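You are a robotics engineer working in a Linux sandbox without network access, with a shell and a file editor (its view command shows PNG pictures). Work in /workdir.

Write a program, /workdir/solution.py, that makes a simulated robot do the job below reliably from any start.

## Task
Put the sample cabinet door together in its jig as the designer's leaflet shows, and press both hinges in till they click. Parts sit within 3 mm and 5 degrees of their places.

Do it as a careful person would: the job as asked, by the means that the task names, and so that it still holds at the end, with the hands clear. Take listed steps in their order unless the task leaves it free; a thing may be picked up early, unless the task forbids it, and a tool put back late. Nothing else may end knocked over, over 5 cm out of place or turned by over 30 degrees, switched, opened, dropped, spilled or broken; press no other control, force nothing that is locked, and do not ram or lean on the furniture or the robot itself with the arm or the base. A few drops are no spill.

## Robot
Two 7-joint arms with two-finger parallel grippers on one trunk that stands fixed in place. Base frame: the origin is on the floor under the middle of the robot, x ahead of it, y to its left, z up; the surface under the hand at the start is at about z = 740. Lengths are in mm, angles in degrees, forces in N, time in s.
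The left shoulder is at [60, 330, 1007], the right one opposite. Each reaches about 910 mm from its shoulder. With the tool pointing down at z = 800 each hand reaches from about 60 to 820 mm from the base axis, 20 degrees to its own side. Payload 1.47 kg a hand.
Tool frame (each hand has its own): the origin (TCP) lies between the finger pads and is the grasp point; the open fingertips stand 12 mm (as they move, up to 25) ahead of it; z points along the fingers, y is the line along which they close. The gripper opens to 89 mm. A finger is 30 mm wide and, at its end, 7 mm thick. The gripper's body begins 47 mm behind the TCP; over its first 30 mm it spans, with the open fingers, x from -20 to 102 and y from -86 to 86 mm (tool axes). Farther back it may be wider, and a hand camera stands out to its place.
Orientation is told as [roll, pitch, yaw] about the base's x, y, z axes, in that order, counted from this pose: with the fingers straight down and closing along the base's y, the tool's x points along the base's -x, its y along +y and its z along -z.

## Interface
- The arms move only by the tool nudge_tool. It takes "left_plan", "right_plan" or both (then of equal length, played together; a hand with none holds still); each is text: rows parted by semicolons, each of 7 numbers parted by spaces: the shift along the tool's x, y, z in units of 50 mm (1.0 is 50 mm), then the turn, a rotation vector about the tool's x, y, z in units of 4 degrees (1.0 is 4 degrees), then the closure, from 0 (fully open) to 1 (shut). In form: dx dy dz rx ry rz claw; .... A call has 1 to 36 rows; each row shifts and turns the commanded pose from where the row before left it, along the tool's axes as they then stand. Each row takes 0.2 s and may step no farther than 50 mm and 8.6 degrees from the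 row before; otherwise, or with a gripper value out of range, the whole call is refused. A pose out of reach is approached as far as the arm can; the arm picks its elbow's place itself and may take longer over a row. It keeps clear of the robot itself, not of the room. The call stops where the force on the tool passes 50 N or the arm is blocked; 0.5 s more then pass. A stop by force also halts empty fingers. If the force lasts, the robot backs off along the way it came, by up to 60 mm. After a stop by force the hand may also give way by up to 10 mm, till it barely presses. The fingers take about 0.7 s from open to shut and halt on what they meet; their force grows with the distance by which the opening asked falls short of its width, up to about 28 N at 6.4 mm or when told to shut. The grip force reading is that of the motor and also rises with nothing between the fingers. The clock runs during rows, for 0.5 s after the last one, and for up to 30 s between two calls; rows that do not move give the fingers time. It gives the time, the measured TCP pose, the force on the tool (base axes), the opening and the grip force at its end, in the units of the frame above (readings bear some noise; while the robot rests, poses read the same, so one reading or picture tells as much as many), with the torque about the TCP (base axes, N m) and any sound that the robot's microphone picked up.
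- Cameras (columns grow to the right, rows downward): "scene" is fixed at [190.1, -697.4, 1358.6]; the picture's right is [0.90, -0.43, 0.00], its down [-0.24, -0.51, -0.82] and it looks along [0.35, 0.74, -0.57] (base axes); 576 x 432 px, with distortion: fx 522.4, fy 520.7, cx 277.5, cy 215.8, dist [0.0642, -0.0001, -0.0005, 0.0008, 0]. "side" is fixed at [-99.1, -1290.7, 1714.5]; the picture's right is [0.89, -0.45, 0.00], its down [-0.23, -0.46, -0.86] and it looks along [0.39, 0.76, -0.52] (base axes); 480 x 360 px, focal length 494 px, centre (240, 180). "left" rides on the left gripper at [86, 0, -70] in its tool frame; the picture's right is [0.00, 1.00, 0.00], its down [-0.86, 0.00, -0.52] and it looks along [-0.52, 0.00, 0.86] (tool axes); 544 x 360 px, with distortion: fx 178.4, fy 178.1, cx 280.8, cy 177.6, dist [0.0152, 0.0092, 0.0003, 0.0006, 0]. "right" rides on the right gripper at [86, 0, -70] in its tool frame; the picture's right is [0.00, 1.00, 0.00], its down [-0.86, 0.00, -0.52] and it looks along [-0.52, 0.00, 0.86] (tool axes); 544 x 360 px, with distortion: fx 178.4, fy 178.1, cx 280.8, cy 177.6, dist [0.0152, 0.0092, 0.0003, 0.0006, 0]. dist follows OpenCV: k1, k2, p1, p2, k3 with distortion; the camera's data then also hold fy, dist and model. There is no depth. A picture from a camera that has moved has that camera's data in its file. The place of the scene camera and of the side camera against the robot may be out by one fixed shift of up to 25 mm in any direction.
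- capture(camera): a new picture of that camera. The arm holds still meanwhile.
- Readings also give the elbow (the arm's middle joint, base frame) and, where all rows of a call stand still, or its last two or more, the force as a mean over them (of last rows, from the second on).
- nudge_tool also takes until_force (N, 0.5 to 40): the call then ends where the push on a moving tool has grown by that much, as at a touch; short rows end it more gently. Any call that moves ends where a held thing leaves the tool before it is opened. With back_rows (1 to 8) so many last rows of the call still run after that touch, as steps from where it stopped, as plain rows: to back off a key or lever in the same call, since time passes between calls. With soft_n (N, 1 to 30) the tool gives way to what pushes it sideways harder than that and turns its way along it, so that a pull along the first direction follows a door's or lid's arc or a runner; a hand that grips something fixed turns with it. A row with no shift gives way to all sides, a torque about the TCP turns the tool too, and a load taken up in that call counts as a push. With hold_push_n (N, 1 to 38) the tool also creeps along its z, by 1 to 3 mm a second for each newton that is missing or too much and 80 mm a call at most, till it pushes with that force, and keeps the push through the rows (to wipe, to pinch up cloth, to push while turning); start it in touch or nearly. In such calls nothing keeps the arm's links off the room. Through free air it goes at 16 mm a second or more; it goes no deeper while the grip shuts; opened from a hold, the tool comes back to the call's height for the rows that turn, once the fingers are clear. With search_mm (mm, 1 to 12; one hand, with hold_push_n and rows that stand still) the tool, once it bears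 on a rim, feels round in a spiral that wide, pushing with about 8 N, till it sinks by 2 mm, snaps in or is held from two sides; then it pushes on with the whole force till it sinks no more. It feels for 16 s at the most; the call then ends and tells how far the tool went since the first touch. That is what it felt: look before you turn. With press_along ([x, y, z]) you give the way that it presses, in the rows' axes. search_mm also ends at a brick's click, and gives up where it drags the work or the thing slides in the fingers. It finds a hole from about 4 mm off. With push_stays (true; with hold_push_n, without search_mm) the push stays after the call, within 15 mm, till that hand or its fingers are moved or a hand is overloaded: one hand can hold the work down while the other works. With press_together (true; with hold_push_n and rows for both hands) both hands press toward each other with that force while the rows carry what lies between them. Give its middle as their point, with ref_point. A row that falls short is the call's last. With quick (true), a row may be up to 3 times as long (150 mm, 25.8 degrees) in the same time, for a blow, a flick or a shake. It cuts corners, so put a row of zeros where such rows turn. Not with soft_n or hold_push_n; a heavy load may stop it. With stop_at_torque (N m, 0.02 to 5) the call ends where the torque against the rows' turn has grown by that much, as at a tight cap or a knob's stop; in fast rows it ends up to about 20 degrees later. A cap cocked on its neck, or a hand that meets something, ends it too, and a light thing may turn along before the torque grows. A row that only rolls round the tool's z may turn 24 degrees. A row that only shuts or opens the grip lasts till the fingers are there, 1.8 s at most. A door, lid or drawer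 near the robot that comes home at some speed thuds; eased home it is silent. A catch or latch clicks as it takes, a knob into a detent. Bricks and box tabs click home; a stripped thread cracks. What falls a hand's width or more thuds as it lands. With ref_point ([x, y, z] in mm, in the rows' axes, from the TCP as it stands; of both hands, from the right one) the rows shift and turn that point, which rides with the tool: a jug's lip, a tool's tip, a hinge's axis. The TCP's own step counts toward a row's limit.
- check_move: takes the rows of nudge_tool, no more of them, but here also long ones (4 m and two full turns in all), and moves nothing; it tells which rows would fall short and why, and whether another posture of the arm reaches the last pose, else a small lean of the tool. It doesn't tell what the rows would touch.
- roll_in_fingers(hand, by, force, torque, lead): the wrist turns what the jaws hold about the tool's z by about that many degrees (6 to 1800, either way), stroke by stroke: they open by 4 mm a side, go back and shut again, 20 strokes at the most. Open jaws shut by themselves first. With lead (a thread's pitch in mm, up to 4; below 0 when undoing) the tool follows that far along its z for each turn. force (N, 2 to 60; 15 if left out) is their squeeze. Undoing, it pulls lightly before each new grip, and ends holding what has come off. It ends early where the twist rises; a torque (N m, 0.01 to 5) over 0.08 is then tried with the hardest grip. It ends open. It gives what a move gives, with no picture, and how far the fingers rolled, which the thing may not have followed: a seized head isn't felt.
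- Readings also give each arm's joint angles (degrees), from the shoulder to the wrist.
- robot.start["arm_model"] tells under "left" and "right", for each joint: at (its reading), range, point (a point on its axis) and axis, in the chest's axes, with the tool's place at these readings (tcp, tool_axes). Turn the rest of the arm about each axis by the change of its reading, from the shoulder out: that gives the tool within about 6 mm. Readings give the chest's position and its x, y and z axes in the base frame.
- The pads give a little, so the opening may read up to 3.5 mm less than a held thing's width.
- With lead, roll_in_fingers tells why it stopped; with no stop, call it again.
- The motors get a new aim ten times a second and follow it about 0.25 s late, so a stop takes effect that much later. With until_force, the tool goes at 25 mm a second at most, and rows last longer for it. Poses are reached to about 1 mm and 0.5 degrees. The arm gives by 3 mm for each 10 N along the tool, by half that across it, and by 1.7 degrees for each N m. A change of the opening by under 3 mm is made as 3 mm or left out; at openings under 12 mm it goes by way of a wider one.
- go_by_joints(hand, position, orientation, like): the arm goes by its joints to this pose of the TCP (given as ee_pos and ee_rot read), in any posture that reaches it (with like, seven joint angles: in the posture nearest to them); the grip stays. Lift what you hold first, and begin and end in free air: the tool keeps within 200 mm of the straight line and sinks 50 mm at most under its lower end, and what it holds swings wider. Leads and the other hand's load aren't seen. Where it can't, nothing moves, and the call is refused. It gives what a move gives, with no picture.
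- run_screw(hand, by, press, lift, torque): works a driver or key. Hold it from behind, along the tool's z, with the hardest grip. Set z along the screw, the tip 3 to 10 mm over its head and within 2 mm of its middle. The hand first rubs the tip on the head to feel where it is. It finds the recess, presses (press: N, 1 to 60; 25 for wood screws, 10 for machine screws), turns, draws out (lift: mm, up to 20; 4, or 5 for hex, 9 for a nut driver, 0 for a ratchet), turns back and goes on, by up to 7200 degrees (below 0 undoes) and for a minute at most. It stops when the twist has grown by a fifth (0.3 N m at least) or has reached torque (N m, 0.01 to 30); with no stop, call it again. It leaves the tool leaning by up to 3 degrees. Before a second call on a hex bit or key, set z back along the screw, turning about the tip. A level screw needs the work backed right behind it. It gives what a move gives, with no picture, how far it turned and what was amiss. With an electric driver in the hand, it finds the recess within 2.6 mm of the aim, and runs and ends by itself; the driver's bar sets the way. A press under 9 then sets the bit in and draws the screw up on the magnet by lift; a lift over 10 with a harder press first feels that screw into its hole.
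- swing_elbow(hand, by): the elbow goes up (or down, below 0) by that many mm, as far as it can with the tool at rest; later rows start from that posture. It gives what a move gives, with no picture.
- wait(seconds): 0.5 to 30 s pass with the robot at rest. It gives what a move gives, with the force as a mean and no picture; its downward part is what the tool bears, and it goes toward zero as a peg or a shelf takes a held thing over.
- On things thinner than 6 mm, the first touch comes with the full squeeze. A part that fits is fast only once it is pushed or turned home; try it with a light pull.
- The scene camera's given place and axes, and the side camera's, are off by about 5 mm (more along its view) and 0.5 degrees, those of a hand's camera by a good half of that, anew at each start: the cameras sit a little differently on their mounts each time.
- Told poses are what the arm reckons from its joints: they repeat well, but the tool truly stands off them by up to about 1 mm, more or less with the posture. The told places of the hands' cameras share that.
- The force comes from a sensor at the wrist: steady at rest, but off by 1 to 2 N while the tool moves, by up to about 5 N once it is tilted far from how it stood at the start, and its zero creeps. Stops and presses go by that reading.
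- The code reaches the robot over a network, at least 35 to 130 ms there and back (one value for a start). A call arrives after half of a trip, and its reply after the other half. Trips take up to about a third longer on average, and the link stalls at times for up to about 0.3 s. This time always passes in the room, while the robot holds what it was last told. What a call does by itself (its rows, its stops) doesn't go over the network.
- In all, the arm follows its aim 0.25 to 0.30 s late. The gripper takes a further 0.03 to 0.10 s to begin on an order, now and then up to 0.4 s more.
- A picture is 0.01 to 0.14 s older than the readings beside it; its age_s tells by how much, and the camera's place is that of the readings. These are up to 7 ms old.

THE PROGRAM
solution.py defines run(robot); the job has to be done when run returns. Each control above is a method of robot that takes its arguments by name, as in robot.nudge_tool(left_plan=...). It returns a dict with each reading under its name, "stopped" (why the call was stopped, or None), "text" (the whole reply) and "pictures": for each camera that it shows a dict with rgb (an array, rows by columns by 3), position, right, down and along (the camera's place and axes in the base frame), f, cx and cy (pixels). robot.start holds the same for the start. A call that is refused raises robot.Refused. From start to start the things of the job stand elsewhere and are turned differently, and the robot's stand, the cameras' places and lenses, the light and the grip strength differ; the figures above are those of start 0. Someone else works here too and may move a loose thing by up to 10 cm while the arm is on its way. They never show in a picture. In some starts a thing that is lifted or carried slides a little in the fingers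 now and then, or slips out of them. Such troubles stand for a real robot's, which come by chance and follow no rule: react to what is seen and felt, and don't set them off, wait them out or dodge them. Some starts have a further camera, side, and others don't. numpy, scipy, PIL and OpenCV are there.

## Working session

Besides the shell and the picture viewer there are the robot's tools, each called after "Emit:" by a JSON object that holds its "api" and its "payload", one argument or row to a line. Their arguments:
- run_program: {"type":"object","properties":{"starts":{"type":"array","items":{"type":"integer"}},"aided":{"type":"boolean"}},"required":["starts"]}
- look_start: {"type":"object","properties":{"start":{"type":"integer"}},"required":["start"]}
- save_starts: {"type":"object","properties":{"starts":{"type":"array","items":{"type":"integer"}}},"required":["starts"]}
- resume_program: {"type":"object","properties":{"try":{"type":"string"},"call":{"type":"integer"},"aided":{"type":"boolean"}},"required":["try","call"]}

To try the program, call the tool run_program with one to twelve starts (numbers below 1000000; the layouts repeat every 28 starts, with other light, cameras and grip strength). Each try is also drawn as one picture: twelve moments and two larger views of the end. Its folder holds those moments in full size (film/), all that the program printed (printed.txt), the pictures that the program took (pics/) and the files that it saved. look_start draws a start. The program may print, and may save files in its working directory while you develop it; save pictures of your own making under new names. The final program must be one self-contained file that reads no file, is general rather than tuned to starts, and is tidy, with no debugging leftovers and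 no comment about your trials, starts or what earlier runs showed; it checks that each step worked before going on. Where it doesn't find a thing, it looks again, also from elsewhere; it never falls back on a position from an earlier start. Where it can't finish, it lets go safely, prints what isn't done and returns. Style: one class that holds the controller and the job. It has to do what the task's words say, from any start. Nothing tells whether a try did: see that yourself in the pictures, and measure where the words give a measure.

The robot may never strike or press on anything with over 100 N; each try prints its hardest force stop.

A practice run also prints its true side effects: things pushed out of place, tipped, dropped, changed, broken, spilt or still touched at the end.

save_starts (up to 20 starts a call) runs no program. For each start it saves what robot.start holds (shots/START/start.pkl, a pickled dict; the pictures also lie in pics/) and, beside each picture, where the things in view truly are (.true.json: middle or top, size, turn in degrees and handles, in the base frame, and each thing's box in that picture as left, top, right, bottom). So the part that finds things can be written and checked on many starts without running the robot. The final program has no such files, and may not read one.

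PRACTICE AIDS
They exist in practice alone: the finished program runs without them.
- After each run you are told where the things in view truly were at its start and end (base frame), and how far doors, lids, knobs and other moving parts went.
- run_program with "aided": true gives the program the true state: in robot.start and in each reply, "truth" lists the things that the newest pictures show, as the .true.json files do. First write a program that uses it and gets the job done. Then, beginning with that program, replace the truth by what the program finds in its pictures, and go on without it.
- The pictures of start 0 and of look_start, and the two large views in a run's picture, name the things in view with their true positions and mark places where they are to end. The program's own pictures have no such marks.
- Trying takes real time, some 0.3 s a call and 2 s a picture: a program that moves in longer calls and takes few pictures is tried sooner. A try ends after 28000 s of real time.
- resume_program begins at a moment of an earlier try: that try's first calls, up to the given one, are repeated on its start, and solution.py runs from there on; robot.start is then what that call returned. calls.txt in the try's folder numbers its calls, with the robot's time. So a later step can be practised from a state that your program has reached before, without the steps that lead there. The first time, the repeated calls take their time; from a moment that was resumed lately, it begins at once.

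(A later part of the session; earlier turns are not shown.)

```bash
cd /workdir && cat src/a_const.py src/m_control.py
```

```text
"""Assembles the sample cabinet door in its jig and presses both hinges in.

Lengths are in mm. A pose is a 4x4 matrix. A box is a pose whose axes are scaled to its half
sizes, so a pose times a stack of boxes moves them. The jig's frame has its origin on the board
under the middle of the knob stile, x away from the robot and y toward the knob.
"""
import copy
import itertools
from types import SimpleNamespace

import cv2
import numpy as np
from scipy.sparse.csgraph import dijkstra
from scipy.spatial.transform import Rotation

HANDS = ("left", "right")
X, Y, Z = np.eye(3)
TOOL_DOWN = np.diag([-1.0, 1.0, -1.0])


# ------------------------------------------------------------------------------------ the robot

# Where each hand looks in the jig's frame: x, y, the tool's yaw and the camera's distance.
SURVEY = {"left": [(0, 60, 10, 260), (0, 150, 90, 220), (0, 260, 180, 260), (0, 80, 270, 220)],
          "right": [(80, -120, -10, 260), (70, -330, -10, 260), (-130, -300, -10, 260),
                    (0, -320, -90, 260), (110, -300, 180, 260), (110, -60, 180, 260),
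                    (-120, -100, 180, 260), (0, -150, 90, 260)]}
# The room that is left to the leaflet and the loose parts until they have been seen.
UNSEEN = np.array([shift(235, 0, -9) @ turn(Y, 28) @ box((0, 20), 260, (0, 320)),
                   box(240, (-450, 400), (0, 100))])
# Where to look for a part that the survey has not shown.
SEARCH = {"left": [(x, y, None, 240) for y in (420, 230, 40) for x in (-180, 130)],
          "right": [(x, y, None, 240) for y in (-420, -250, -80) for x in (-180, 130)]}


class DoorAssembler:
    """Moves the arms, keeps track of the parts and builds the door."""

    def __init__(self, robot):
        self.robot = robot
        self.reading = robot.start
        self.arms = {hand: arm_model(robot.start["arm_model"][hand], robot.start["chest position"],
                                     hand == "left") for hand in HANDS}
        self.closure = dict.fromkeys(HANDS, 0.0)
        self.aims = dict.fromkeys(HANDS)
        self.held = dict.fromkeys(HANDS)
        self.mounts = dict.fromkeys(HANDS, CAMERA_MOUNT)
        self.gains = dict.fromkeys(HANDS, np.ones(3, np.float32))
        self.random = np.random.default_rng(0)
        self.trails = {hand: [] for hand in HANDS}
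        self.rests = dict.fromkeys(HANDS)
        self.working = None
        self.failed_grasps = []
        self.clicks = []
        self.last_means = None
        self.knocks = 0
        self.jig = None
        self.room = NO_BOXES
        self.leaflet = NO_BOXES
        self.unseen = NO_BOXES
        self.parts = []
        self.views = []

    # ---- readings and plain moves

    def tool(self, hand):
        angles = Rotation.from_euler("xyz", self.reading[f"{hand}_ee_rot"], degrees=True)
        return pose(self.reading[f"{hand}_ee_pos"], angles.as_matrix() @ TOOL_DOWN)

    def joints(self, hand):
        return np.array(self.reading[f"{hand}_joint angles"], float)

    def shoulder(self, hand):
        return self.arms[hand].points[0]

    def opening(self, hand):
        return self.reading[f"{hand}_opening"]

    def force(self, hand):
        return np.array(self.reading[f"{hand}_wrist_force"], float)

    def aim(self, hand):
        """The pose that the arm was last sent to, which its rows start from."""
        aim, give = self.aims[hand], 8 + 1.5 * np.linalg.norm(self.force(hand))
        return self.tool(hand) if aim is None or apart(aim, self.tool(hand))[0] > give else aim

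    def take_in(self, hand, aim, reading):
        """Keeps what a move toward the aim has told; tells if it was stopped."""
        self.reading, self.aims[hand] = reading, None if reading["stopped"] else aim
        self.knocks += any(words in str(reading["stopped"]) for words in ("its limit", "blocked"))
        if any(sound in reading["text"] for sound in ("snap", "click")):
            self.clicks.append(self.tool(hand)[:3, 3])
        return bool(reading["stopped"])

    def nudge(self, hand, rows, **options):
        """Plays rows of shift (mm) and turn (degrees) in tool axes; tells if the call stopped."""
        rows, aim = np.array(rows, float), self.aim(hand)
        plan = ";".join(" ".join(f"{value:.5f}" for value in (*row[:3] / 50, *row[3:] / 4,
                                                              self.closure[hand])) for row in rows)
        for row in rows:
            aim = twisted(aim, np.r_[row[:3], np.radians(row[3:])])
        return self.take_in(hand, aim, self.robot.nudge_tool(**{f"{hand}_plan": plan}, **options))

    def slide(self, hand, target, step=20.0, **options):
        """Goes straight to the target in rows of at most step mm; tells if the call stopped."""
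        twist = twist_between(self.aim(hand), target)
        count = int(min(36, 1 + max(np.linalg.norm(twist[:3]) / step,
                                    np.degrees(np.linalg.norm(twist[3:])) / 4)))
        rows = [np.r_[Rotation.from_rotvec(twist[3:] * row / count).inv().apply(twist[:3]),
                      np.degrees(twist[3:])] / count for row in range(count)]
        return self.nudge(hand, rows, **options)

    def set_opening(self, hand, opening):
        closure = float(np.clip(1 - opening / FULL_OPENING, 0, 1))
        if closure != self.closure[hand]:
            self.closure[hand] = closure
            self.nudge(hand, np.zeros((1, 6)))

    # ---- keeping clear

    def fixtures(self):
        return self.jig @ np.concatenate([JIG.solids, RACKS])

    def part_solids(self, without=None):
        return np.concatenate([NO_BOXES] + [part.pose @ part.shape.solids for part in self.parts
                                            if part is not without and part.hand is None])

    def obstacles(self, without=None):
        return np.concatenate([self.room, TRUNK, [self.jig @ BOARD], self.fixtures(), self.leaflet,
                               self.unseen, self.part_solids(without)])

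    def hand_solids(self, hand):
        """The gripper and what it holds, in the tool's frame."""
        solids, part = gripper_boxes(self.opening(hand)), self.held[hand]
        return solids if part is None else np.concatenate([solids, part.grip @ part.shape.solids])

    def other_arm(self, hand):
        """The balls and boxes of the other arm, as it will stand while this one works."""
        other = other_hand(hand)
        arm, joints = self.arms[other], self.joints(other)
        if self.working == other and not self.held[other] and self.rests[other] is not None:
            joints = self.rests[other]
        return link_balls(arm, joints[None])[0], tool_poses(arm, joints[None]) @ self.hand_solids(other)

    def arm_clearance(self, hand, joints, obstacles):
        """For each posture, how near the links come to the obstacles and to the other arm."""
        balls, radii = link_balls(self.arms[hand], joints)[:, 3:], LINK_BALLS[3:, 4]
        others, other_gripper = self.other_arm(hand)
        gaps = np.linalg.norm(balls[:, :, None] - others, axis=-1) - LINK_BALLS[:, 4] - 10
        distances = box_distance(balls, np.concatenate([obstacles, other_gripper]), 100)
        return (np.minimum(distances, gaps.min(2)) - radii).min(1)

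    def path_clearance(self, hand, joints, obstacles, gripper=None):
        """The same for the whole arm with its gripper and load."""
        arm, (others, other_gripper) = self.arms[hand], self.other_arm(hand)
        skin = box_skin(self.hand_solids(hand) if gripper is None else gripper, 20)
        skin = apply(tool_poses(arm, joints), skin)
        balls = np.concatenate([link_balls(arm, joints)[:, :15], others[None].repeat(len(joints), 0)], 1)
        gaps = (np.linalg.norm(skin[:, ::7, None] - balls[:, None], axis=-1)
                - np.r_[LINK_BALLS[:15, 4], LINK_BALLS[:, 4]] - 10)
        return np.min([box_distance(skin, np.concatenate([obstacles, other_gripper]), 40).min(1),
                       gaps.min((1, 2)), self.arm_clearance(hand, joints, obstacles)], axis=0)

    def clearances(self, hand, joints, gripper=None):
        """A row of path clearances for each box that the hand is in now, and one for all the others.

        A hand that has to get out of one box must not hit another on the way.
        """
        obstacles = self.obstacles()
        inside = box_gaps(obstacles, 0, self.tool(hand) @ self.hand_solids(hand), 1.0) <= 0
        return np.array([self.path_clearance(hand, joints, group, gripper)
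                         for group in (obstacles[~inside], *obstacles[inside, None])])

    def posture_costs(self, hand, joints, obstacles):
        room = self.arm_clearance(hand, joints, obstacles)
        costs = posture_cost(self.arms[hand], joints) + ((35 - room).clip(0) / 15) ** 2
        return np.where(room > 12, costs, np.inf)

    def postures(self, hand, targets, obstacles, travel=0.0):
        """For each tool pose the best clear posture and its cost, infinite where there is none."""
        arm, targets = self.arms[hand], np.asarray(targets)
        best, costs = np.zeros((len(targets), 7)), np.full(len(targets), np.inf)
        near = np.flatnonzero(within_reach(arm, targets))
        if len(near):
            seeds = posture_seeds(arm, targets[near])
            seeds = np.concatenate([seeds, np.tile(self.joints(hand), (len(near), 1, 1))], 1)
            joints, arrived = solve_joints(arm, targets[near].repeat(seeds.shape[1], 0),
                                           seeds.reshape(-1, 7))
            cost = np.where(arrived, travel * np.abs(joints - self.joints(hand)).max(1) / 100, np.inf)
            if arrived.any():
                cost[arrived] += self.posture_costs(hand, joints[arrived], obstacles)
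            cost = cost.reshape(len(near), -1)
            best[near] = joints.reshape(len(near), -1, 7)[np.arange(len(near)), cost.argmin(1)]
            costs[near] = cost.min(1)
        return best, costs

    def carrying_costs(self, hand, joints):
        """A load is best carried low and over the board."""
        if not self.held[hand]:
            return np.zeros(len(joints))
        points = tool_poses(self.arms[hand], joints)[:, :3, 3]
        return box_distance(points, (self.jig @ BOARD @ box(0.8, 0.9, (0, 30)))[None], 1000).clip(0) / 3

    def route(self, hand, goal, margin):
        """Postures that lead to the goal on straight joint moves that keep the margin, or None."""
        arm, obstacles, checked = self.arms[hand], self.obstacles(), {}
        ends = np.array([self.joints(hand), goal])
        at_ends = self.clearances(hand, ends)
        at_ends = np.minimum(at_ends, at_ends.min(0).clip(3))[:, None]
        if at_ends[..., 1].min() < 1:
            return None

        def clear(first, second):
            path = np.linspace(first, second, 3 + int(np.abs(second - first).max() / 3))
            away = np.abs(path[:, None] - ends).max(2)
            wanted = np.minimum(margin, (at_ends - 1.5 + 0.5 * (away - 2).clip(0)).min(2))
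            return (self.clearances(hand, path) > wanted).all()

        def shortest(nodes):
            tolls = self.carrying_costs(hand, nodes)
            lengths = np.linalg.norm((nodes[:, None] - nodes) * JOINT_WEIGHTS, axis=-1)
            lengths += 15 + tolls[:, None] + tolls
            for _ in range(80):
                for edge in (edge for edge, free in checked.items() if not free):
                    lengths[edge] = lengths[edge[::-1]] = np.inf
                onward, path = dijkstra(lengths, indices=1, return_predecessors=True)[1], [0]
                if onward[0] < 0:
                    break
                while path[-1] != 1:
                    edge = (path[-1], onward[path[-1]])
                    if edge not in checked:
                        checked[edge] = clear(*nodes[list(edge)])
                    if not checked[edge]:
                        break
                    path.append(edge[1])
                else:
                    return list(nodes[path[1:]])
            return None

        if clear(*ends):
            return [goal]
        tools = tool_poses(arm, ends)
        lifted = [shift(-back, 0, height) @ tools @ shift(z=-away) for back, height, away in (
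            (0, 60, 0), (0, 0, 70), (40, 130, 0), (0, 90, 60), (60, 200, 0), (100, 240, 0))]
        raised, arrived = solve_joints(arm, np.concatenate(lifted), np.tile(ends, (len(lifted), 1)))
        nodes = np.concatenate([ends, raised[arrived], np.reshape(self.trails[hand][-8:], (-1, 7))])
        plain = shortest(nodes)
        for spread in (0.5, 1, 1.5, 2):
            first, second = nodes[self.random.integers(len(nodes), size=(2, 120))]
            samples = first + (second - first) * self.random.normal(0.5, 0.5, (120, 7)).clip(0, 1)
            samples += spread * self.random.normal(0, (15, 20, 10, 20, 30, 25, 10), samples.shape)
            samples = samples.clip(arm.range[:, 0] + 8, arm.range[:, 1] - 8)
            samples[:, 5] = samples[:, 5].clip(-70, 100)
            samples = samples[self.path_clearance(hand, samples, obstacles) > margin + 8]
            nodes = np.r_[nodes, samples[np.argsort(self.carrying_costs(hand, samples), kind="stable")[:30]]]
            postures = shortest(nodes) or plain
            if postures is not None:
                return postures
        return None

    def swing(self, hand, start, goal):
        """A straight joint move; tells if the arm arrived in the posture that was meant.

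        The robot may answer a long step with quite another posture, above all with the wrist bent
        back, so the move is halved till the steps are short.
        """
        arm, length = self.arms[hand], np.abs((goal - start) * (1, 1, 1, 1, 1, 1, 0.35)).max()
        if length < (12 if min(start[5], goal[5]) < -40 else 32):
            target = tool_poses(arm, goal[None])[0]
            angles = Rotation.from_matrix(target[:3, :3] @ TOOL_DOWN).as_euler("xyz", degrees=True)
            try:
                stopped = self.take_in(hand, target, self.robot.go_by_joints(
                    hand=hand, position=target[:3, 3].tolist(), orientation=angles.tolist(),
                    like=goal.tolist()))
                meant, reached = link_balls(arm, np.array([goal, self.joints(hand)]))
                return not stopped and np.linalg.norm(reached - meant, axis=1).max() < 90
            except self.robot.Refused:
                if length < 6:
                    return False
        middle = (start + goal) / 2
        return self.swing(hand, start, middle) and self.swing(hand, middle, goal)

    def withdraw(self, hand, opening=None):
        """Backs the hand out of a tight place on the straight way that leaves it most room.

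        Tells if the fingers then have room to go to the opening.
        """
        tool, lengths, ways = self.aim(hand), np.arange(0, 201, 8.0), []
        needed = None if opening is None else gripper_sweep(self.opening(hand), opening)
        if self.clearances(hand, self.joints(hand)[None], needed).min() > 15:
            return True
        for way in unit([Z, Z - tool[:3, 2], -tool[:3, 2], Z - X]):
            tools = np.array([pose(way * length) @ tool for length in lengths])
            seeds = np.tile(self.joints(hand), (len(tools), 1))
            joints, arrived = solve_joints(self.arms[hand], tools, seeds)
            room = np.where(arrived, self.clearances(hand, joints), -99)
            gained = (room if needed is None else self.clearances(hand, joints, needed)).min(0)
            at_start = np.minimum(room[:, :1], room[:, 0].min().clip(3, 15))
            lost = (at_start - np.minimum.accumulate(room, 1)).max(0).clip(0)
            merit = gained.clip(-15, 24) - 3 * lost - 2 * lost ** 2 - lengths / 40
            ways.append((merit.max(), gained[merit.argmax()], tools[merit.argmax()]))
        _, gained, target = max(ways, key=lambda way: way[0])
        if apart(tool, target)[0] > 1 and self.slide(hand, target, 10, until_force=15 if self.held[hand] else 6):
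            return False
        return gained > 3

    def travel(self, hand, goal):
        """Takes the arm to a posture through free air; tells if it arrived."""
        if self.knocks >= MOST_KNOCKS:
            return False
        self.withdraw(hand)
        route = self.route(hand, goal, 22) or self.route(hand, goal, 10)
        if route is None or not all(self.swing(hand, self.joints(hand), posture) for posture in route):
            return False
        self.trails[hand] += route
        return True

    def reach_any(self, hand, targets, penalties=0.0):
        """Goes to the most convenient of the tool poses and gives its index, or None."""
        obstacles = self.obstacles()
        joints, costs = self.postures(hand, targets, obstacles, travel=1.0)
        costs = np.where(self.path_clearance(hand, joints, obstacles) > 12, costs + penalties, np.inf)
        for index in np.argsort(costs)[:4]:
            if np.isfinite(costs[index]) and self.travel(hand, joints[index]):
                return index
        return None

    def park(self, hand):
        """Takes the arm up and out of the other one's way; tells if it got there."""
        sign = self.arms[hand].sign
        rests = [shift(x, -y * sign, z) @ turn(Z, -yaw * sign) @ pose(rotation=TOOL_DOWN)
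                 for x, y, z in ((290, 300, 1180), (330, 260, 1160)) for yaw in range(45, 320, 45)]
        if self.reach_any(hand, rests) is None:
            return False
        self.rests[hand] = self.joints(hand)
        return True

    def make_ready(self, hand, opening):
        """Parks the other arm and sets the fingers where they have room; tells if that worked."""
        other = other_hand(hand)
        if not self.held[other]:
            if self.working != hand:
                self.working = other
                if not self.park(other):
                    return False
            self.working = hand
        if abs(opening - self.opening(hand)) > 2:
            if not (self.withdraw(hand, opening) or self.park(hand)):
                return False
            self.set_opening(hand, opening)
        return True

    # ---- looking

    def view_of(self, hand, picture):
        view = make_view(picture, hand, self.tool(hand), self.mounts[hand], self.opening(hand))
        view.image *= self.gains[hand]
        return view

    def snap(self, hand):
        return self.view_of(hand, self.robot.capture(camera=hand)["pictures"][hand])

    def look_at(self, hand, point, distance, yaws, leans=(0, 15, 30)):
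        """A picture of the point with the tool at one of the yaws, leaning out as need be."""
        outward = unit(np.cross(Z, point - self.shoulder(hand)))
        choices = list(itertools.product(yaws, leans, (0, 50, 100)))
        targets = [pose(point) @ turn(outward, -lean) @ turn(Z, yaw) @ pose(rotation=TOOL_DOWN)
                   @ pose(-apply(CAMERA_MOUNT, unit((0, -0.3, 1)) * (distance + farther)))
                   for yaw, lean, farther in choices]
        if self.reach_any(hand, targets, np.dot(choices, (0, 0.1, 0.06))) is None:
            return None
        return self.snap(hand)

    def survey(self, places, unseen):
        """Pictures of the places, first by one hand and then by the other, clear of the unseen."""
        views, self.unseen = [], self.jig @ unseen
        for hand in HANDS[::-1] if self.working == "right" else HANDS:
            for x, y, yaw, distance in places[hand] if self.make_ready(hand, FULL_OPENING) else ():
                yaws = self.random.uniform(0, 360, 3) if yaw is None else [yaw, yaw - 20, yaw + 20]
                views.append(self.look_at(hand, apply(self.jig, (x, y, 20)), distance, yaws))
        self.unseen = NO_BOXES
        return [view for view in views if view is not None]

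    def glance(self):
        """Pictures that show the board, taken from where the hands start; the wrists roll if need be."""
        views = [self.view_of(hand, self.reading["pictures"][hand]) for hand in HANDS]
        for _ in range(3):
            if support(views, JIG, find_board(views), NO_BOXES)[0] > JIG_SHOWN:
                return views
            for hand in HANDS:
                roll = -70 * np.sign(self.arms[hand].at[6]) * np.eye(7)[6]
                self.swing(hand, self.joints(hand), self.joints(hand) + roll)
                views.append(self.snap(hand))
        return views

    def find_jig(self):
        """Finds the jig and the leaflet and calibrates the cameras; gives the pictures taken."""
        views = self.glance()
        for _ in range(2):
            self.jig = find_board(views)
            self.room = self.jig @ ROOM
            views += self.survey(SURVEY, UNSEEN)
            self.jig, self.mounts = calibrate(views, JIG, self.jig, NO_BOXES)
            self.room = self.jig @ ROOM
            if support(views, JIG, self.jig, NO_BOXES)[0] > JIG_SHOWN:
                break
        else:
            raise LookupError("the jig is not to be seen")
        white = apply(self.jig, [(x, y, STILE_HEIGHT) for x in (-8, 8) for y in range(-190, 191, 10)])
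        for hand in HANDS:
            own = [view for view in views if view.hand == hand]
            self.gains[hand] = 200 / usual(colour_samples(own, white, self.jig @ JIG.solids))
            for view in own:
                view.image *= self.gains[hand]
        self.leaflet = find_leaflet(views, self.jig) @ LEAFLET.solids
        return views
```

```bash
cd /workdir && cat src/n_plan.py src/o_handle.py
```

```text
    # ---- planning

    def reach_costs(self, hand, tools, ways):
        """What it costs the arm to stand at each tool pose and to go the ways from it."""
        arm, obstacles = self.arms[hand], self.obstacles()
        keys = np.c_[tools[:, :3, 3] / 25, tools[:, :3, 1:3].reshape(-1, 6) * 10].round()
        _, chosen, spread = np.unique(keys + 0.0, axis=0, return_index=True, return_inverse=True)
        joints, costs = self.postures(hand, tools[chosen], obstacles)
        for way in ways:
            live = np.flatnonzero(np.isfinite(costs))
            if len(live):
                moved, arrived = solve_joints(arm, way(tools[chosen[live]]), joints[live], 20)
                costs[live] = np.where(arrived, np.maximum(costs[live], self.posture_costs(
                    hand, moved, obstacles)), np.inf)
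        return costs[spread.ravel()], joints[spread.ravel()]

    def pick_options(self, hand, part, frame, grips, skews):
        """The tool poses, opening and costs of the grips on the part, for each skew of the hand.

        A skewed hand is yawed or leans outward; as it closes, the part turns to suit it. It meets
        the part while its fingertips are still drawn back, and so may ride over a flat one.
        """
        obstacles, frames, options = self.obstacles(without=part), [frame], []
        if part.shape is HINGE:
            level = levelled(frame, 2)
            level = min(level, level @ turn(Z, 90), key=lambda spun: abs(spun[2, 1]))
            spins = range(0, 180, 30) if abs(frame[2, 2]) > 0.7 else (0, 15, -15)
            spins = range(0, 360, 15) if grips.width == HINGE_LENGTH else spins
            frames = [level @ turn(Z, spin) for spin in spins]
        for start, (yaw, lean) in itertools.product(frames, skews):
            tools, pivots = start @ grips.tools, apply(start, grips.centres)
            half_height = np.abs((start @ part.shape.solids[0])[2, :3]).sum()
            pivots[:, 2] = start[2, 3] - half_height
            outward = unit(np.cross(pivots - self.shoulder(hand), Z))
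            turns = Rotation.from_rotvec(yaw * Z + lean * outward, degrees=True).as_matrix()
            tools[:, :3, 3] = pivots + np.einsum("nij,nj->ni", turns, tools[:, :3, 3] - pivots)
            tools[:, :3, :3] = turns @ tools[:, :3, :3]
            opening = min(FULL_OPENING, grips.width / np.cos(np.radians(yaw)) + FINGER_PLAY
                          + 40 * np.tan(np.radians(abs(yaw) + lean)))
            late = (fingertip(grips.width) - fingertip(opening - FINGER_PLAY)) / (0.6 * half_height)
            costs = (yaw / 15) ** 2 + (lean / 3) ** 2 + (tools[:, 2, 1] / 0.5) ** 2 + late ** 4
            costs[tools[:, 2, 2] > 0.2] = np.inf
            for failed in self.failed_grasps:
                costs += 3 * np.exp(-(((tools - failed)[:, :3] / (0.3, 0.3, 0.3, 20)) ** 2).sum((1, 2)))
            live = np.flatnonzero(np.isfinite(costs))
            costs[live] += room_costs(tools[live], opening, -APPROACH * tools[live, :3, 2], obstacles)
            live = np.flatnonzero(np.isfinite(costs))
            costs[live] += room_costs(tools[live], grips.width, LIFT * Z, obstacles) / 2
            live = np.flatnonzero(np.isfinite(costs))
            lifted = (tools[live] @ inverse(grips.tools[live]))[:, None] @ shrunk(part.shape.solids, 3)
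            costs[live] += np.where(box_gaps(lifted, LIFT * Z, obstacles, 1.0).min(1) > 0, 0, 10)
            options.append(SimpleNamespace(tools=tools, costs=costs, opening=opening))
        return options

    def place_options(self, part, goals, grips, wanted):
        """For each goal, the tool poses that bring the part there in the wanted grips, and costs."""
        obstacles, options = self.obstacles(without=part), []
        loose = np.concatenate([NO_BOXES] + [other.pose @ other.shape.solids for other in self.loose(part)])
        for goal in goals:
            tools = goal.frame @ grips.tools
            free = box_gaps(goal.home @ part.shape.solids, (goal.depth + goal.short) * Z, loose).min() > 0
            costs = np.where(wanted & free & (tools[:, 2, 2] < 0.3), goal.cost, np.inf)
            for opening in (grips.width + FINGER_PLAY, grips.width):
                live = np.flatnonzero(np.isfinite(costs))
                costs[live] = np.maximum(costs[live], goal.cost + room_costs(
                    tools[live], opening, (goal.depth + HOVER) * Z, obstacles))
            if goal.seat is not None:
                sight = unit(apply(tools, CAMERA_MOUNT[:3, 3]) + (goal.depth + 5) * Z
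                             - apply(self.jig, goal.seat.mouth))
                costs += ((0.6 - sight[:, 2]).clip(0) / 0.15) ** 2
            options.append(SimpleNamespace(tools=tools, costs=costs, goal=goal))
        return options

    def add_reach(self, hand, options, wanted, ways, before=None):
        """Each wanted grip's best option once the arm's reach is counted: cost, index, posture."""
        costs = np.where(wanted, [option.costs for option in options], np.inf)
        joints, live = np.zeros(costs.shape + (7,)), np.isfinite(costs)
        if live.any():
            tools = np.array([option.tools for option in options])[live]
            extra, joints[live] = self.reach_costs(hand, tools, ways)
            costs[live] += extra
        if before is not None:
            costs += np.abs(joints - before).max(-1) / 200
        best, each = costs.argmin(0), np.arange(costs.shape[1])
        return costs[best, each], best, joints[best, each]

    def plans(self, hand, part, frame, goals, skews):
        """The best way, for each kind of grip, to take the part from the frame to one of the goals."""
        rise = max(goal.depth for goal in goals) + HOVER
        for grips in GRIPS[part.shape.name]:
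            picks = self.pick_options(hand, part, frame, grips, skews)
            wanted = np.isfinite([pick.costs for pick in picks]).any(0)
            places = self.place_options(part, goals, grips, wanted)
            wanted &= np.isfinite([place.costs for place in places]).any(0)
            pick_costs, pick, pick_joints = self.add_reach(hand, picks, wanted, (
                lambda tools: tools @ shift(z=-APPROACH), lambda tools: shift(z=LIFT) @ tools))
            place_costs, place, place_joints = self.add_reach(hand, places, np.isfinite(pick_costs), (
                lambda tools: shift(z=rise) @ tools,), pick_joints)
            costs = grips.costs + pick_costs + place_costs
            best = costs.argmin()
            if np.isfinite(costs[best]):
                yield SimpleNamespace(
                    hand=hand, part=part, cost=costs[best], width=grips.width,
                    grip=inverse(grips.tools[best]), opening=picks[pick[best]].opening,
                    grasp=picks[pick[best]].tools[best], pick_joints=pick_joints[best],
                    goal=places[place[best]].goal, place_joints=place_joints[best],
                    detail=(grips.costs[best], pick_costs[best], place_costs[best]))

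    def hands_for(self, point):
        return sorted(HANDS, key=lambda hand: np.linalg.norm(point - self.shoulder(hand)))

    def direct_plan(self, part, goals):
        """The cheapest way to a goal in one grip; harder ways are tried only while it is dear."""
        found = []
        for skews, hand in itertools.product(SKEWS if goals else (), self.hands_for(part.pose[:3, 3])):
            found += self.plans(hand, part, part.pose, goals, skews)
            if found and cheapest(found).cost < min(goal.cost for goal in goals) + 6:
                break
        return cheapest(found)

    def cramping(self, part):
        """What stands on the board beside this part, with the room that hands need by the door."""
        return np.concatenate([self.fixtures(), self.leaflet, self.part_solids(without=part),
                               [self.jig @ box(50, 215, (0, DOOR_TOP))]])

    def open_ways(self, part):
        """Level shifts that the part is free to make, those that lead to most room first."""
        solids, middle = part.pose @ part.shape.solids, part.pose[:3, 3]
        ways = np.array([apply(turn(Z, heading), length * X)
                         for heading in range(0, 360, 15) for length in (30, 55, 80)])
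        ways, obstacles = ways[on_table(self.jig, middle + 2 * ways)], self.obstacles(without=part)
        starts = np.array([pose(4 * unit(way) + Z) for way in ways]).reshape(-1, 1, 4, 4)
        free = sum(box_gaps(starts @ shrunk(solids, play), ways[:, None], obstacles, 1.0).min(1) > 0
                   for play in (3, 7))
        ways, free = ways[free > 0], free[free > 0]
        points = box_skin(solids[:1], 25) + ways[:, None]
        room = box_distance(points, self.cramping(part), 40.0).mean(1) if len(ways) else 0
        reach = np.linalg.norm((middle + ways - self.shoulder(self.hands_for(middle)[0]))[:, :2], axis=1)
        merit = 30 * free + room - ((reach - 500) / 50) ** 2 + 10 * over_board(self.jig, points).mean(1)
        return ways[np.argsort(self.random.uniform(0, 4, len(ways)) - merit)]

    def resting_places(self, hand, part, reserved=NO_BOXES):
        """For each heading, a free and handy place where the part could lie on the board."""
        shape, shoulder = part.shape, self.shoulder(hand)
        flat = np.eye(4) if shape is STILE and abs(part.pose[2, 2]) > 0.7 else turn(Y, 90)
        extent = np.abs((flat @ shape.solids)[:, :3]).sum(2).max(0)
        spots = np.array([shift(x, y, extent[2]) for x in range(-160, 181, 15) for y in range(-380, 381, 15)])
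        obstacles = np.concatenate([self.cramping(part), reserved])
        for yaw in range(0, 360, 30):
            frames = self.jig @ spots @ turn(Z, yaw)
            corners = apply(frames, list(itertools.product(*zip(extent * 0.7, extent * -0.7))))
            room = box_gaps(frames @ box(*extent), LIFT * Z, obstacles, 45.0)
            reach = np.linalg.norm(frames[:, :2, 3] - shoulder[:2], axis=1)
            costs = ((45 - room) / 15) ** 2 + ((reach - 500) / 100) ** 2
            costs[(room < 10) | ~over_board(self.jig, corners).all(1)] = np.inf
            if np.isfinite(costs.min()):
                yield frames[costs.argmin()] @ flat

    def staging_plan(self, part, goals, then, bearable=DEAR - 1):
        """A move to a place from which the part gets to a goal, as things will then stand."""
        for hand in self.hands_for(part.pose[:3, 3]):
            stops = []
            for frame in self.resting_places(hand, part):
                onward = cheapest(then.plans(hand, part, frame, goals, SKEWS[0]))
                if onward is not None and onward.cost < bearable:
                    stops += [make_goal(frame @ same, cost=onward.cost + 3) for same in part.shape.symmetries]
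            plan = self.direct_plan(part, stops)
            if plan is not None:
                return plan
        return None

    def plan(self, part, goals):
        """The next move of the part: to a goal, or else to a place from which it can get there."""
        direct = self.direct_plan(part, goals)
        if not goals or (direct is not None and direct.cost < DEAR):
            return direct
        bearable = 1.5 * DEAR if direct is None else np.clip(direct.cost - 6, DEAR - 1, 1.5 * DEAR)
        return cheapest([direct, self.staging_plan(part, goals, self, bearable)])

    def clearing_plan(self, part, goals):
        """A move that takes away a loose part that lies where this one's next move needs room."""
        then = copy.copy(self)
        then.parts = [other for other in self.parts if other.seat or other is part]
        wanted = then.plan(part, goals)
        if wanted is None:
            return None
        needed = np.concatenate([gripper_sweep(wanted.opening, wanted.width), wanted.grip @ part.shape.solids])
        needed = np.concatenate([wanted.grasp @ needed, wanted.goal.frame @ inverse(wanted.grip) @ needed])
        for other in self.loose(part):
            if box_gaps(needed, LIFT * Z, other.pose @ other.shape.solids, 10.0).min() < 6:
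                places = self.resting_places(self.hands_for(other.pose[:3, 3])[0], other, needed)
                plan = self.direct_plan(other, [make_goal(frame @ same) for frame in places
                                                for same in other.shape.symmetries])
                if plan is not None:
                    return plan
        return None

    def foreseen(self, part):
        """The seat that the part would get last, and a copy of the assembler as things then stand."""
        last = [seat for seat in SEATS if seat.kind == self.reading_of(part)[0]
                and (seat.shape is not RAIL or any(seat is empty for empty in self.empty_seats()))][-1]
        then = copy.copy(self)
        then.parts = [other for other in self.loose()
                      if other is part or LAST_STEP[other.shape.name] > last.step]
        then.parts += [SimpleNamespace(shape=seat.shape, pose=self.jig @ seat.frame, seat=seat, hand=None)
                       for seat in SEATS if seat.step <= last.step and seat is not last]
        return last, then

    # ---- keeping track of the parts

    def screens(self, without=None):
        return np.concatenate([[self.jig @ BOARD], self.room[:1], shift(x=10) @ self.leaflet,
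                               self.fixtures(), self.part_solids(without)])

    def loose(self, without=None):
        return [part for part in self.parts if not (part.seat or part.hand or part is without)]

    def look_from(self, points, direction, hands=None, in_the_way=NO_BOXES, nearest=140):
        """A close picture that shows the points from about that direction, or None."""
        middle, screens = np.mean(points, 0), np.concatenate([self.screens(), in_the_way])
        sights = unit(unit(direction) + 0.45 * self.random.uniform(-1, 1, (24, 3)))
        eyes = middle + sights * nearest * self.random.uniform(1, 1.65, (24, 1))
        eyes = [eye for eye in eyes if eye[2] > middle[2] + 30
                and hidden(eye, points, screens, -0.5).mean() < 0.35]
        lens, gripper = CAMERA_MOUNT[:3, 3], gripper_boxes(FULL_OPENING)[:-2]
        for hand in hands or self.hands_for(middle) if eyes else ():
            outward = unit(np.cross(middle - self.shoulder(hand), Z))
            turns = [turn(outward, lean) @ turn(Z, yaw) @ pose(rotation=TOOL_DOWN) @ pose(-lens)
                     for lean in (0, 20, 40) for yaw in range(0, 360, 30)]
            tools = np.array([pose(eye) @ lean for eye in eyes for lean in turns])
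            local = apply(inverse(tools), points).reshape(-1, 3)
            flat = apply(inverse(CAMERA_MOUNT), local)
            shown = (np.abs(flat[:, :2]) < flat[:, 2:] * (1.2, 0.85)).all(1) & ~hidden(lens, local, gripper, 2)
            tools = tools[shown.reshape(len(tools), -1).all(1)]
            room = box_gaps(tools[:, None] @ gripper_sweep(FULL_OPENING, 0), 0, self.obstacles(), 16.0)
            tools = tools[room.min(1) > 15]
            if len(tools) and self.make_ready(hand, FULL_OPENING):
                offsets = apply(tools, lens) - middle
                if self.reach_any(hand, tools, np.linalg.norm(offsets, axis=1) / 30
                                  + 5 * np.linalg.norm(unit(offsets) - unit(direction), axis=1)) is not None:
                    return self.snap(hand)
        return None

    def refit(self, part, views, slack, reaches=(4, 3, 2, 2)):
        """The part's pose as the views show it, and how well they bear it out."""
        views, screens = views_for(part.shape, views), self.screens(without=part)
        frame = fit_pose(views, part.shape, part.pose, screens, slack, reaches)
        score = support(views, part.shape, frame, screens, 1.5)[0]
        return settled(views, part.shape, frame, self.jig, screens), score

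    def fit_grip(self, part, views, slides, slack):
        """The held part's likeliest pose from each of the slides in the fingers, and its support."""
        shape, screens, tool = part.shape, self.screens(), self.tool(part.hand)
        raw = views[-1]
        views, closing = views_for(shape, views), np.abs(part.grip[1, :3])
        slack = (0.4 + np.multiply(slack[0], 1 - closing), 0.3 + slack[1] * closing)
        fits = [fit_pose(views, shape, tool @ shift(x, 0, z) @ turn(Y, angle) @ part.grip, screens, slack,
                         (8, 5, 3, 2)) for x, z, angle in slides]
        scores = [support(views, shape, fit, screens)[0] + 0.05 * (not any(slide))
                  for fit, slide in zip(fits, slides)]
        frame = fits[np.argmax(scores)]
        self.note("grip%d" % len(views), max(scores), twist_between(tool @ part.grip, frame) * (1, 1, 1, 57, 57, 57), self.truth(part, frame), view=raw, part=part, frame=frame)
        return frame, max(scores)

    def check_grip(self, part, view, doubtful=False):
        """Measures how the part sits in the fingers; tells if the pictures show it there.

        The hand's own camera cannot tell how far off a slat or a hinge is, only whether it is
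        still in place. If the part seems to have slid, the other hand's camera looks from the side.
        """
        shape, believed, views = part.shape, self.held_pose(part), [view]
        edge_on = shape is SLAT and abs(part.grip[1, 0]) > 0.7
        if edge_on:
            paint = top_colour(view, shape, believed)
            painted = SimpleNamespace(**{**vars(view), "paint": paint if paint.any() else None})
            frame, score = self.fit_grip(part, [painted], SLIDES[:1], ((0, 4, 0), 0))
        else:
            frame, score = self.fit_grip(part, views, SLIDES[:7], (5, 6))
        corners = box_edges(shape.solids[0]).reshape(-1, 3)

        def moved():
            return np.linalg.norm(apply(frame, corners) - apply(believed, corners), axis=1).max()

        if doubtful or score < 0.3 or moved() > 3.5:
            beside = self.look_at_load(part)
            if beside is not None:
                views.append(beside)
                frame, score = self.fit_grip(part, views, SLIDES, (6, 8))
            doubtful = moved() > 2
        if not doubtful and (shape is SLAT or shape is HINGE or held_by_edges(part)):
            frame = believed
        if score < 0.3:
            return False
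        part.pose, part.grip = frame, inverse(view.tool) @ frame
        self.study(part, views)
        view.gripper = np.concatenate([view.gripper, frame @ shape.solids])
        return True

    def look_at_load(self, part):
        """A picture of the held part from the side, taken by the other hand, or None."""
        tool, watcher = self.tool(part.hand), other_hand(part.hand)
        gripper = tool @ gripper_boxes(self.opening(part.hand))
        body = self.held_pose(part) @ part.shape.solids[0]
        points = apply(body, list(itertools.product((-1, 1), repeat=3)))
        toward = unit((self.shoulder(watcher) - tool[:3, 3]) * (1, 1, 0))
        side = tool[:3, 1] * np.sign(tool[:3, 1] @ toward)
        view = self.look_from(points, side + 0.5 * toward + 0.6 * Z, [watcher], gripper, 180)
        if view is not None:
            view.gripper = np.concatenate([view.gripper, gripper])
        self.park(watcher)
        return view

    def sight(self, seat, views):
        """The jig's pose that lays the seat's mouth on the pictures; None if it is not there."""
        built = [inverse(self.jig) @ part.pose @ part.shape.screens for part in self.parts if part.seat]
        loose = [part.pose @ part.shape.solids for part in self.loose()]
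        guide = SimpleNamespace(outline=seat.guide.outline, screens=np.concatenate([JIG.solids, *built]))
        screens = np.concatenate([NO_BOXES, *loose])
        jig = fit_pose(views, guide, self.jig, screens, ((1.5, 1.5, 0.5), (0.05, 0.05, 0.2)), (4, 3, 2, 2))
        score, count = support(views, guide, jig, screens)
        self.note("sight", score, count, apply(jig, seat.mouth) - apply(self.jig, seat.mouth), np.degrees(twist_between(self.jig, jig)[5]), view=views[-1], shapes=[(guide, jig)])
        if count < 12:
            return self.jig
        return jig if score > 0.35 else None

    def shows(self, part, views):
        return self.refit(part, views, (1, 0.7), (3, 2))[1] > 0.4

    def look_in_seat(self, seat, views):
        """The pose of a part that sits in the seat or is on its way in, or None."""
        shape, screens = seat.shape, self.screens()
        views = views_for(shape, nearest_views(views, apply(self.jig, seat.mouth), 6))
        frames = [shift(z=height) @ self.jig @ seat.frame for height in np.arange(0, seat.depth + 2, 3)]
        frame = max(frames, key=lambda guess: support(views, shape, guess, screens, 2.0)[0])
        frame = fit_pose(views, shape, frame, screens, (2, 2), (3, 2, 2))
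        self.note("in seat", seat.name, likelihood(views, shape, frame, screens))
        return frame if likelihood(views, shape, frame, screens) > SURE else None
```

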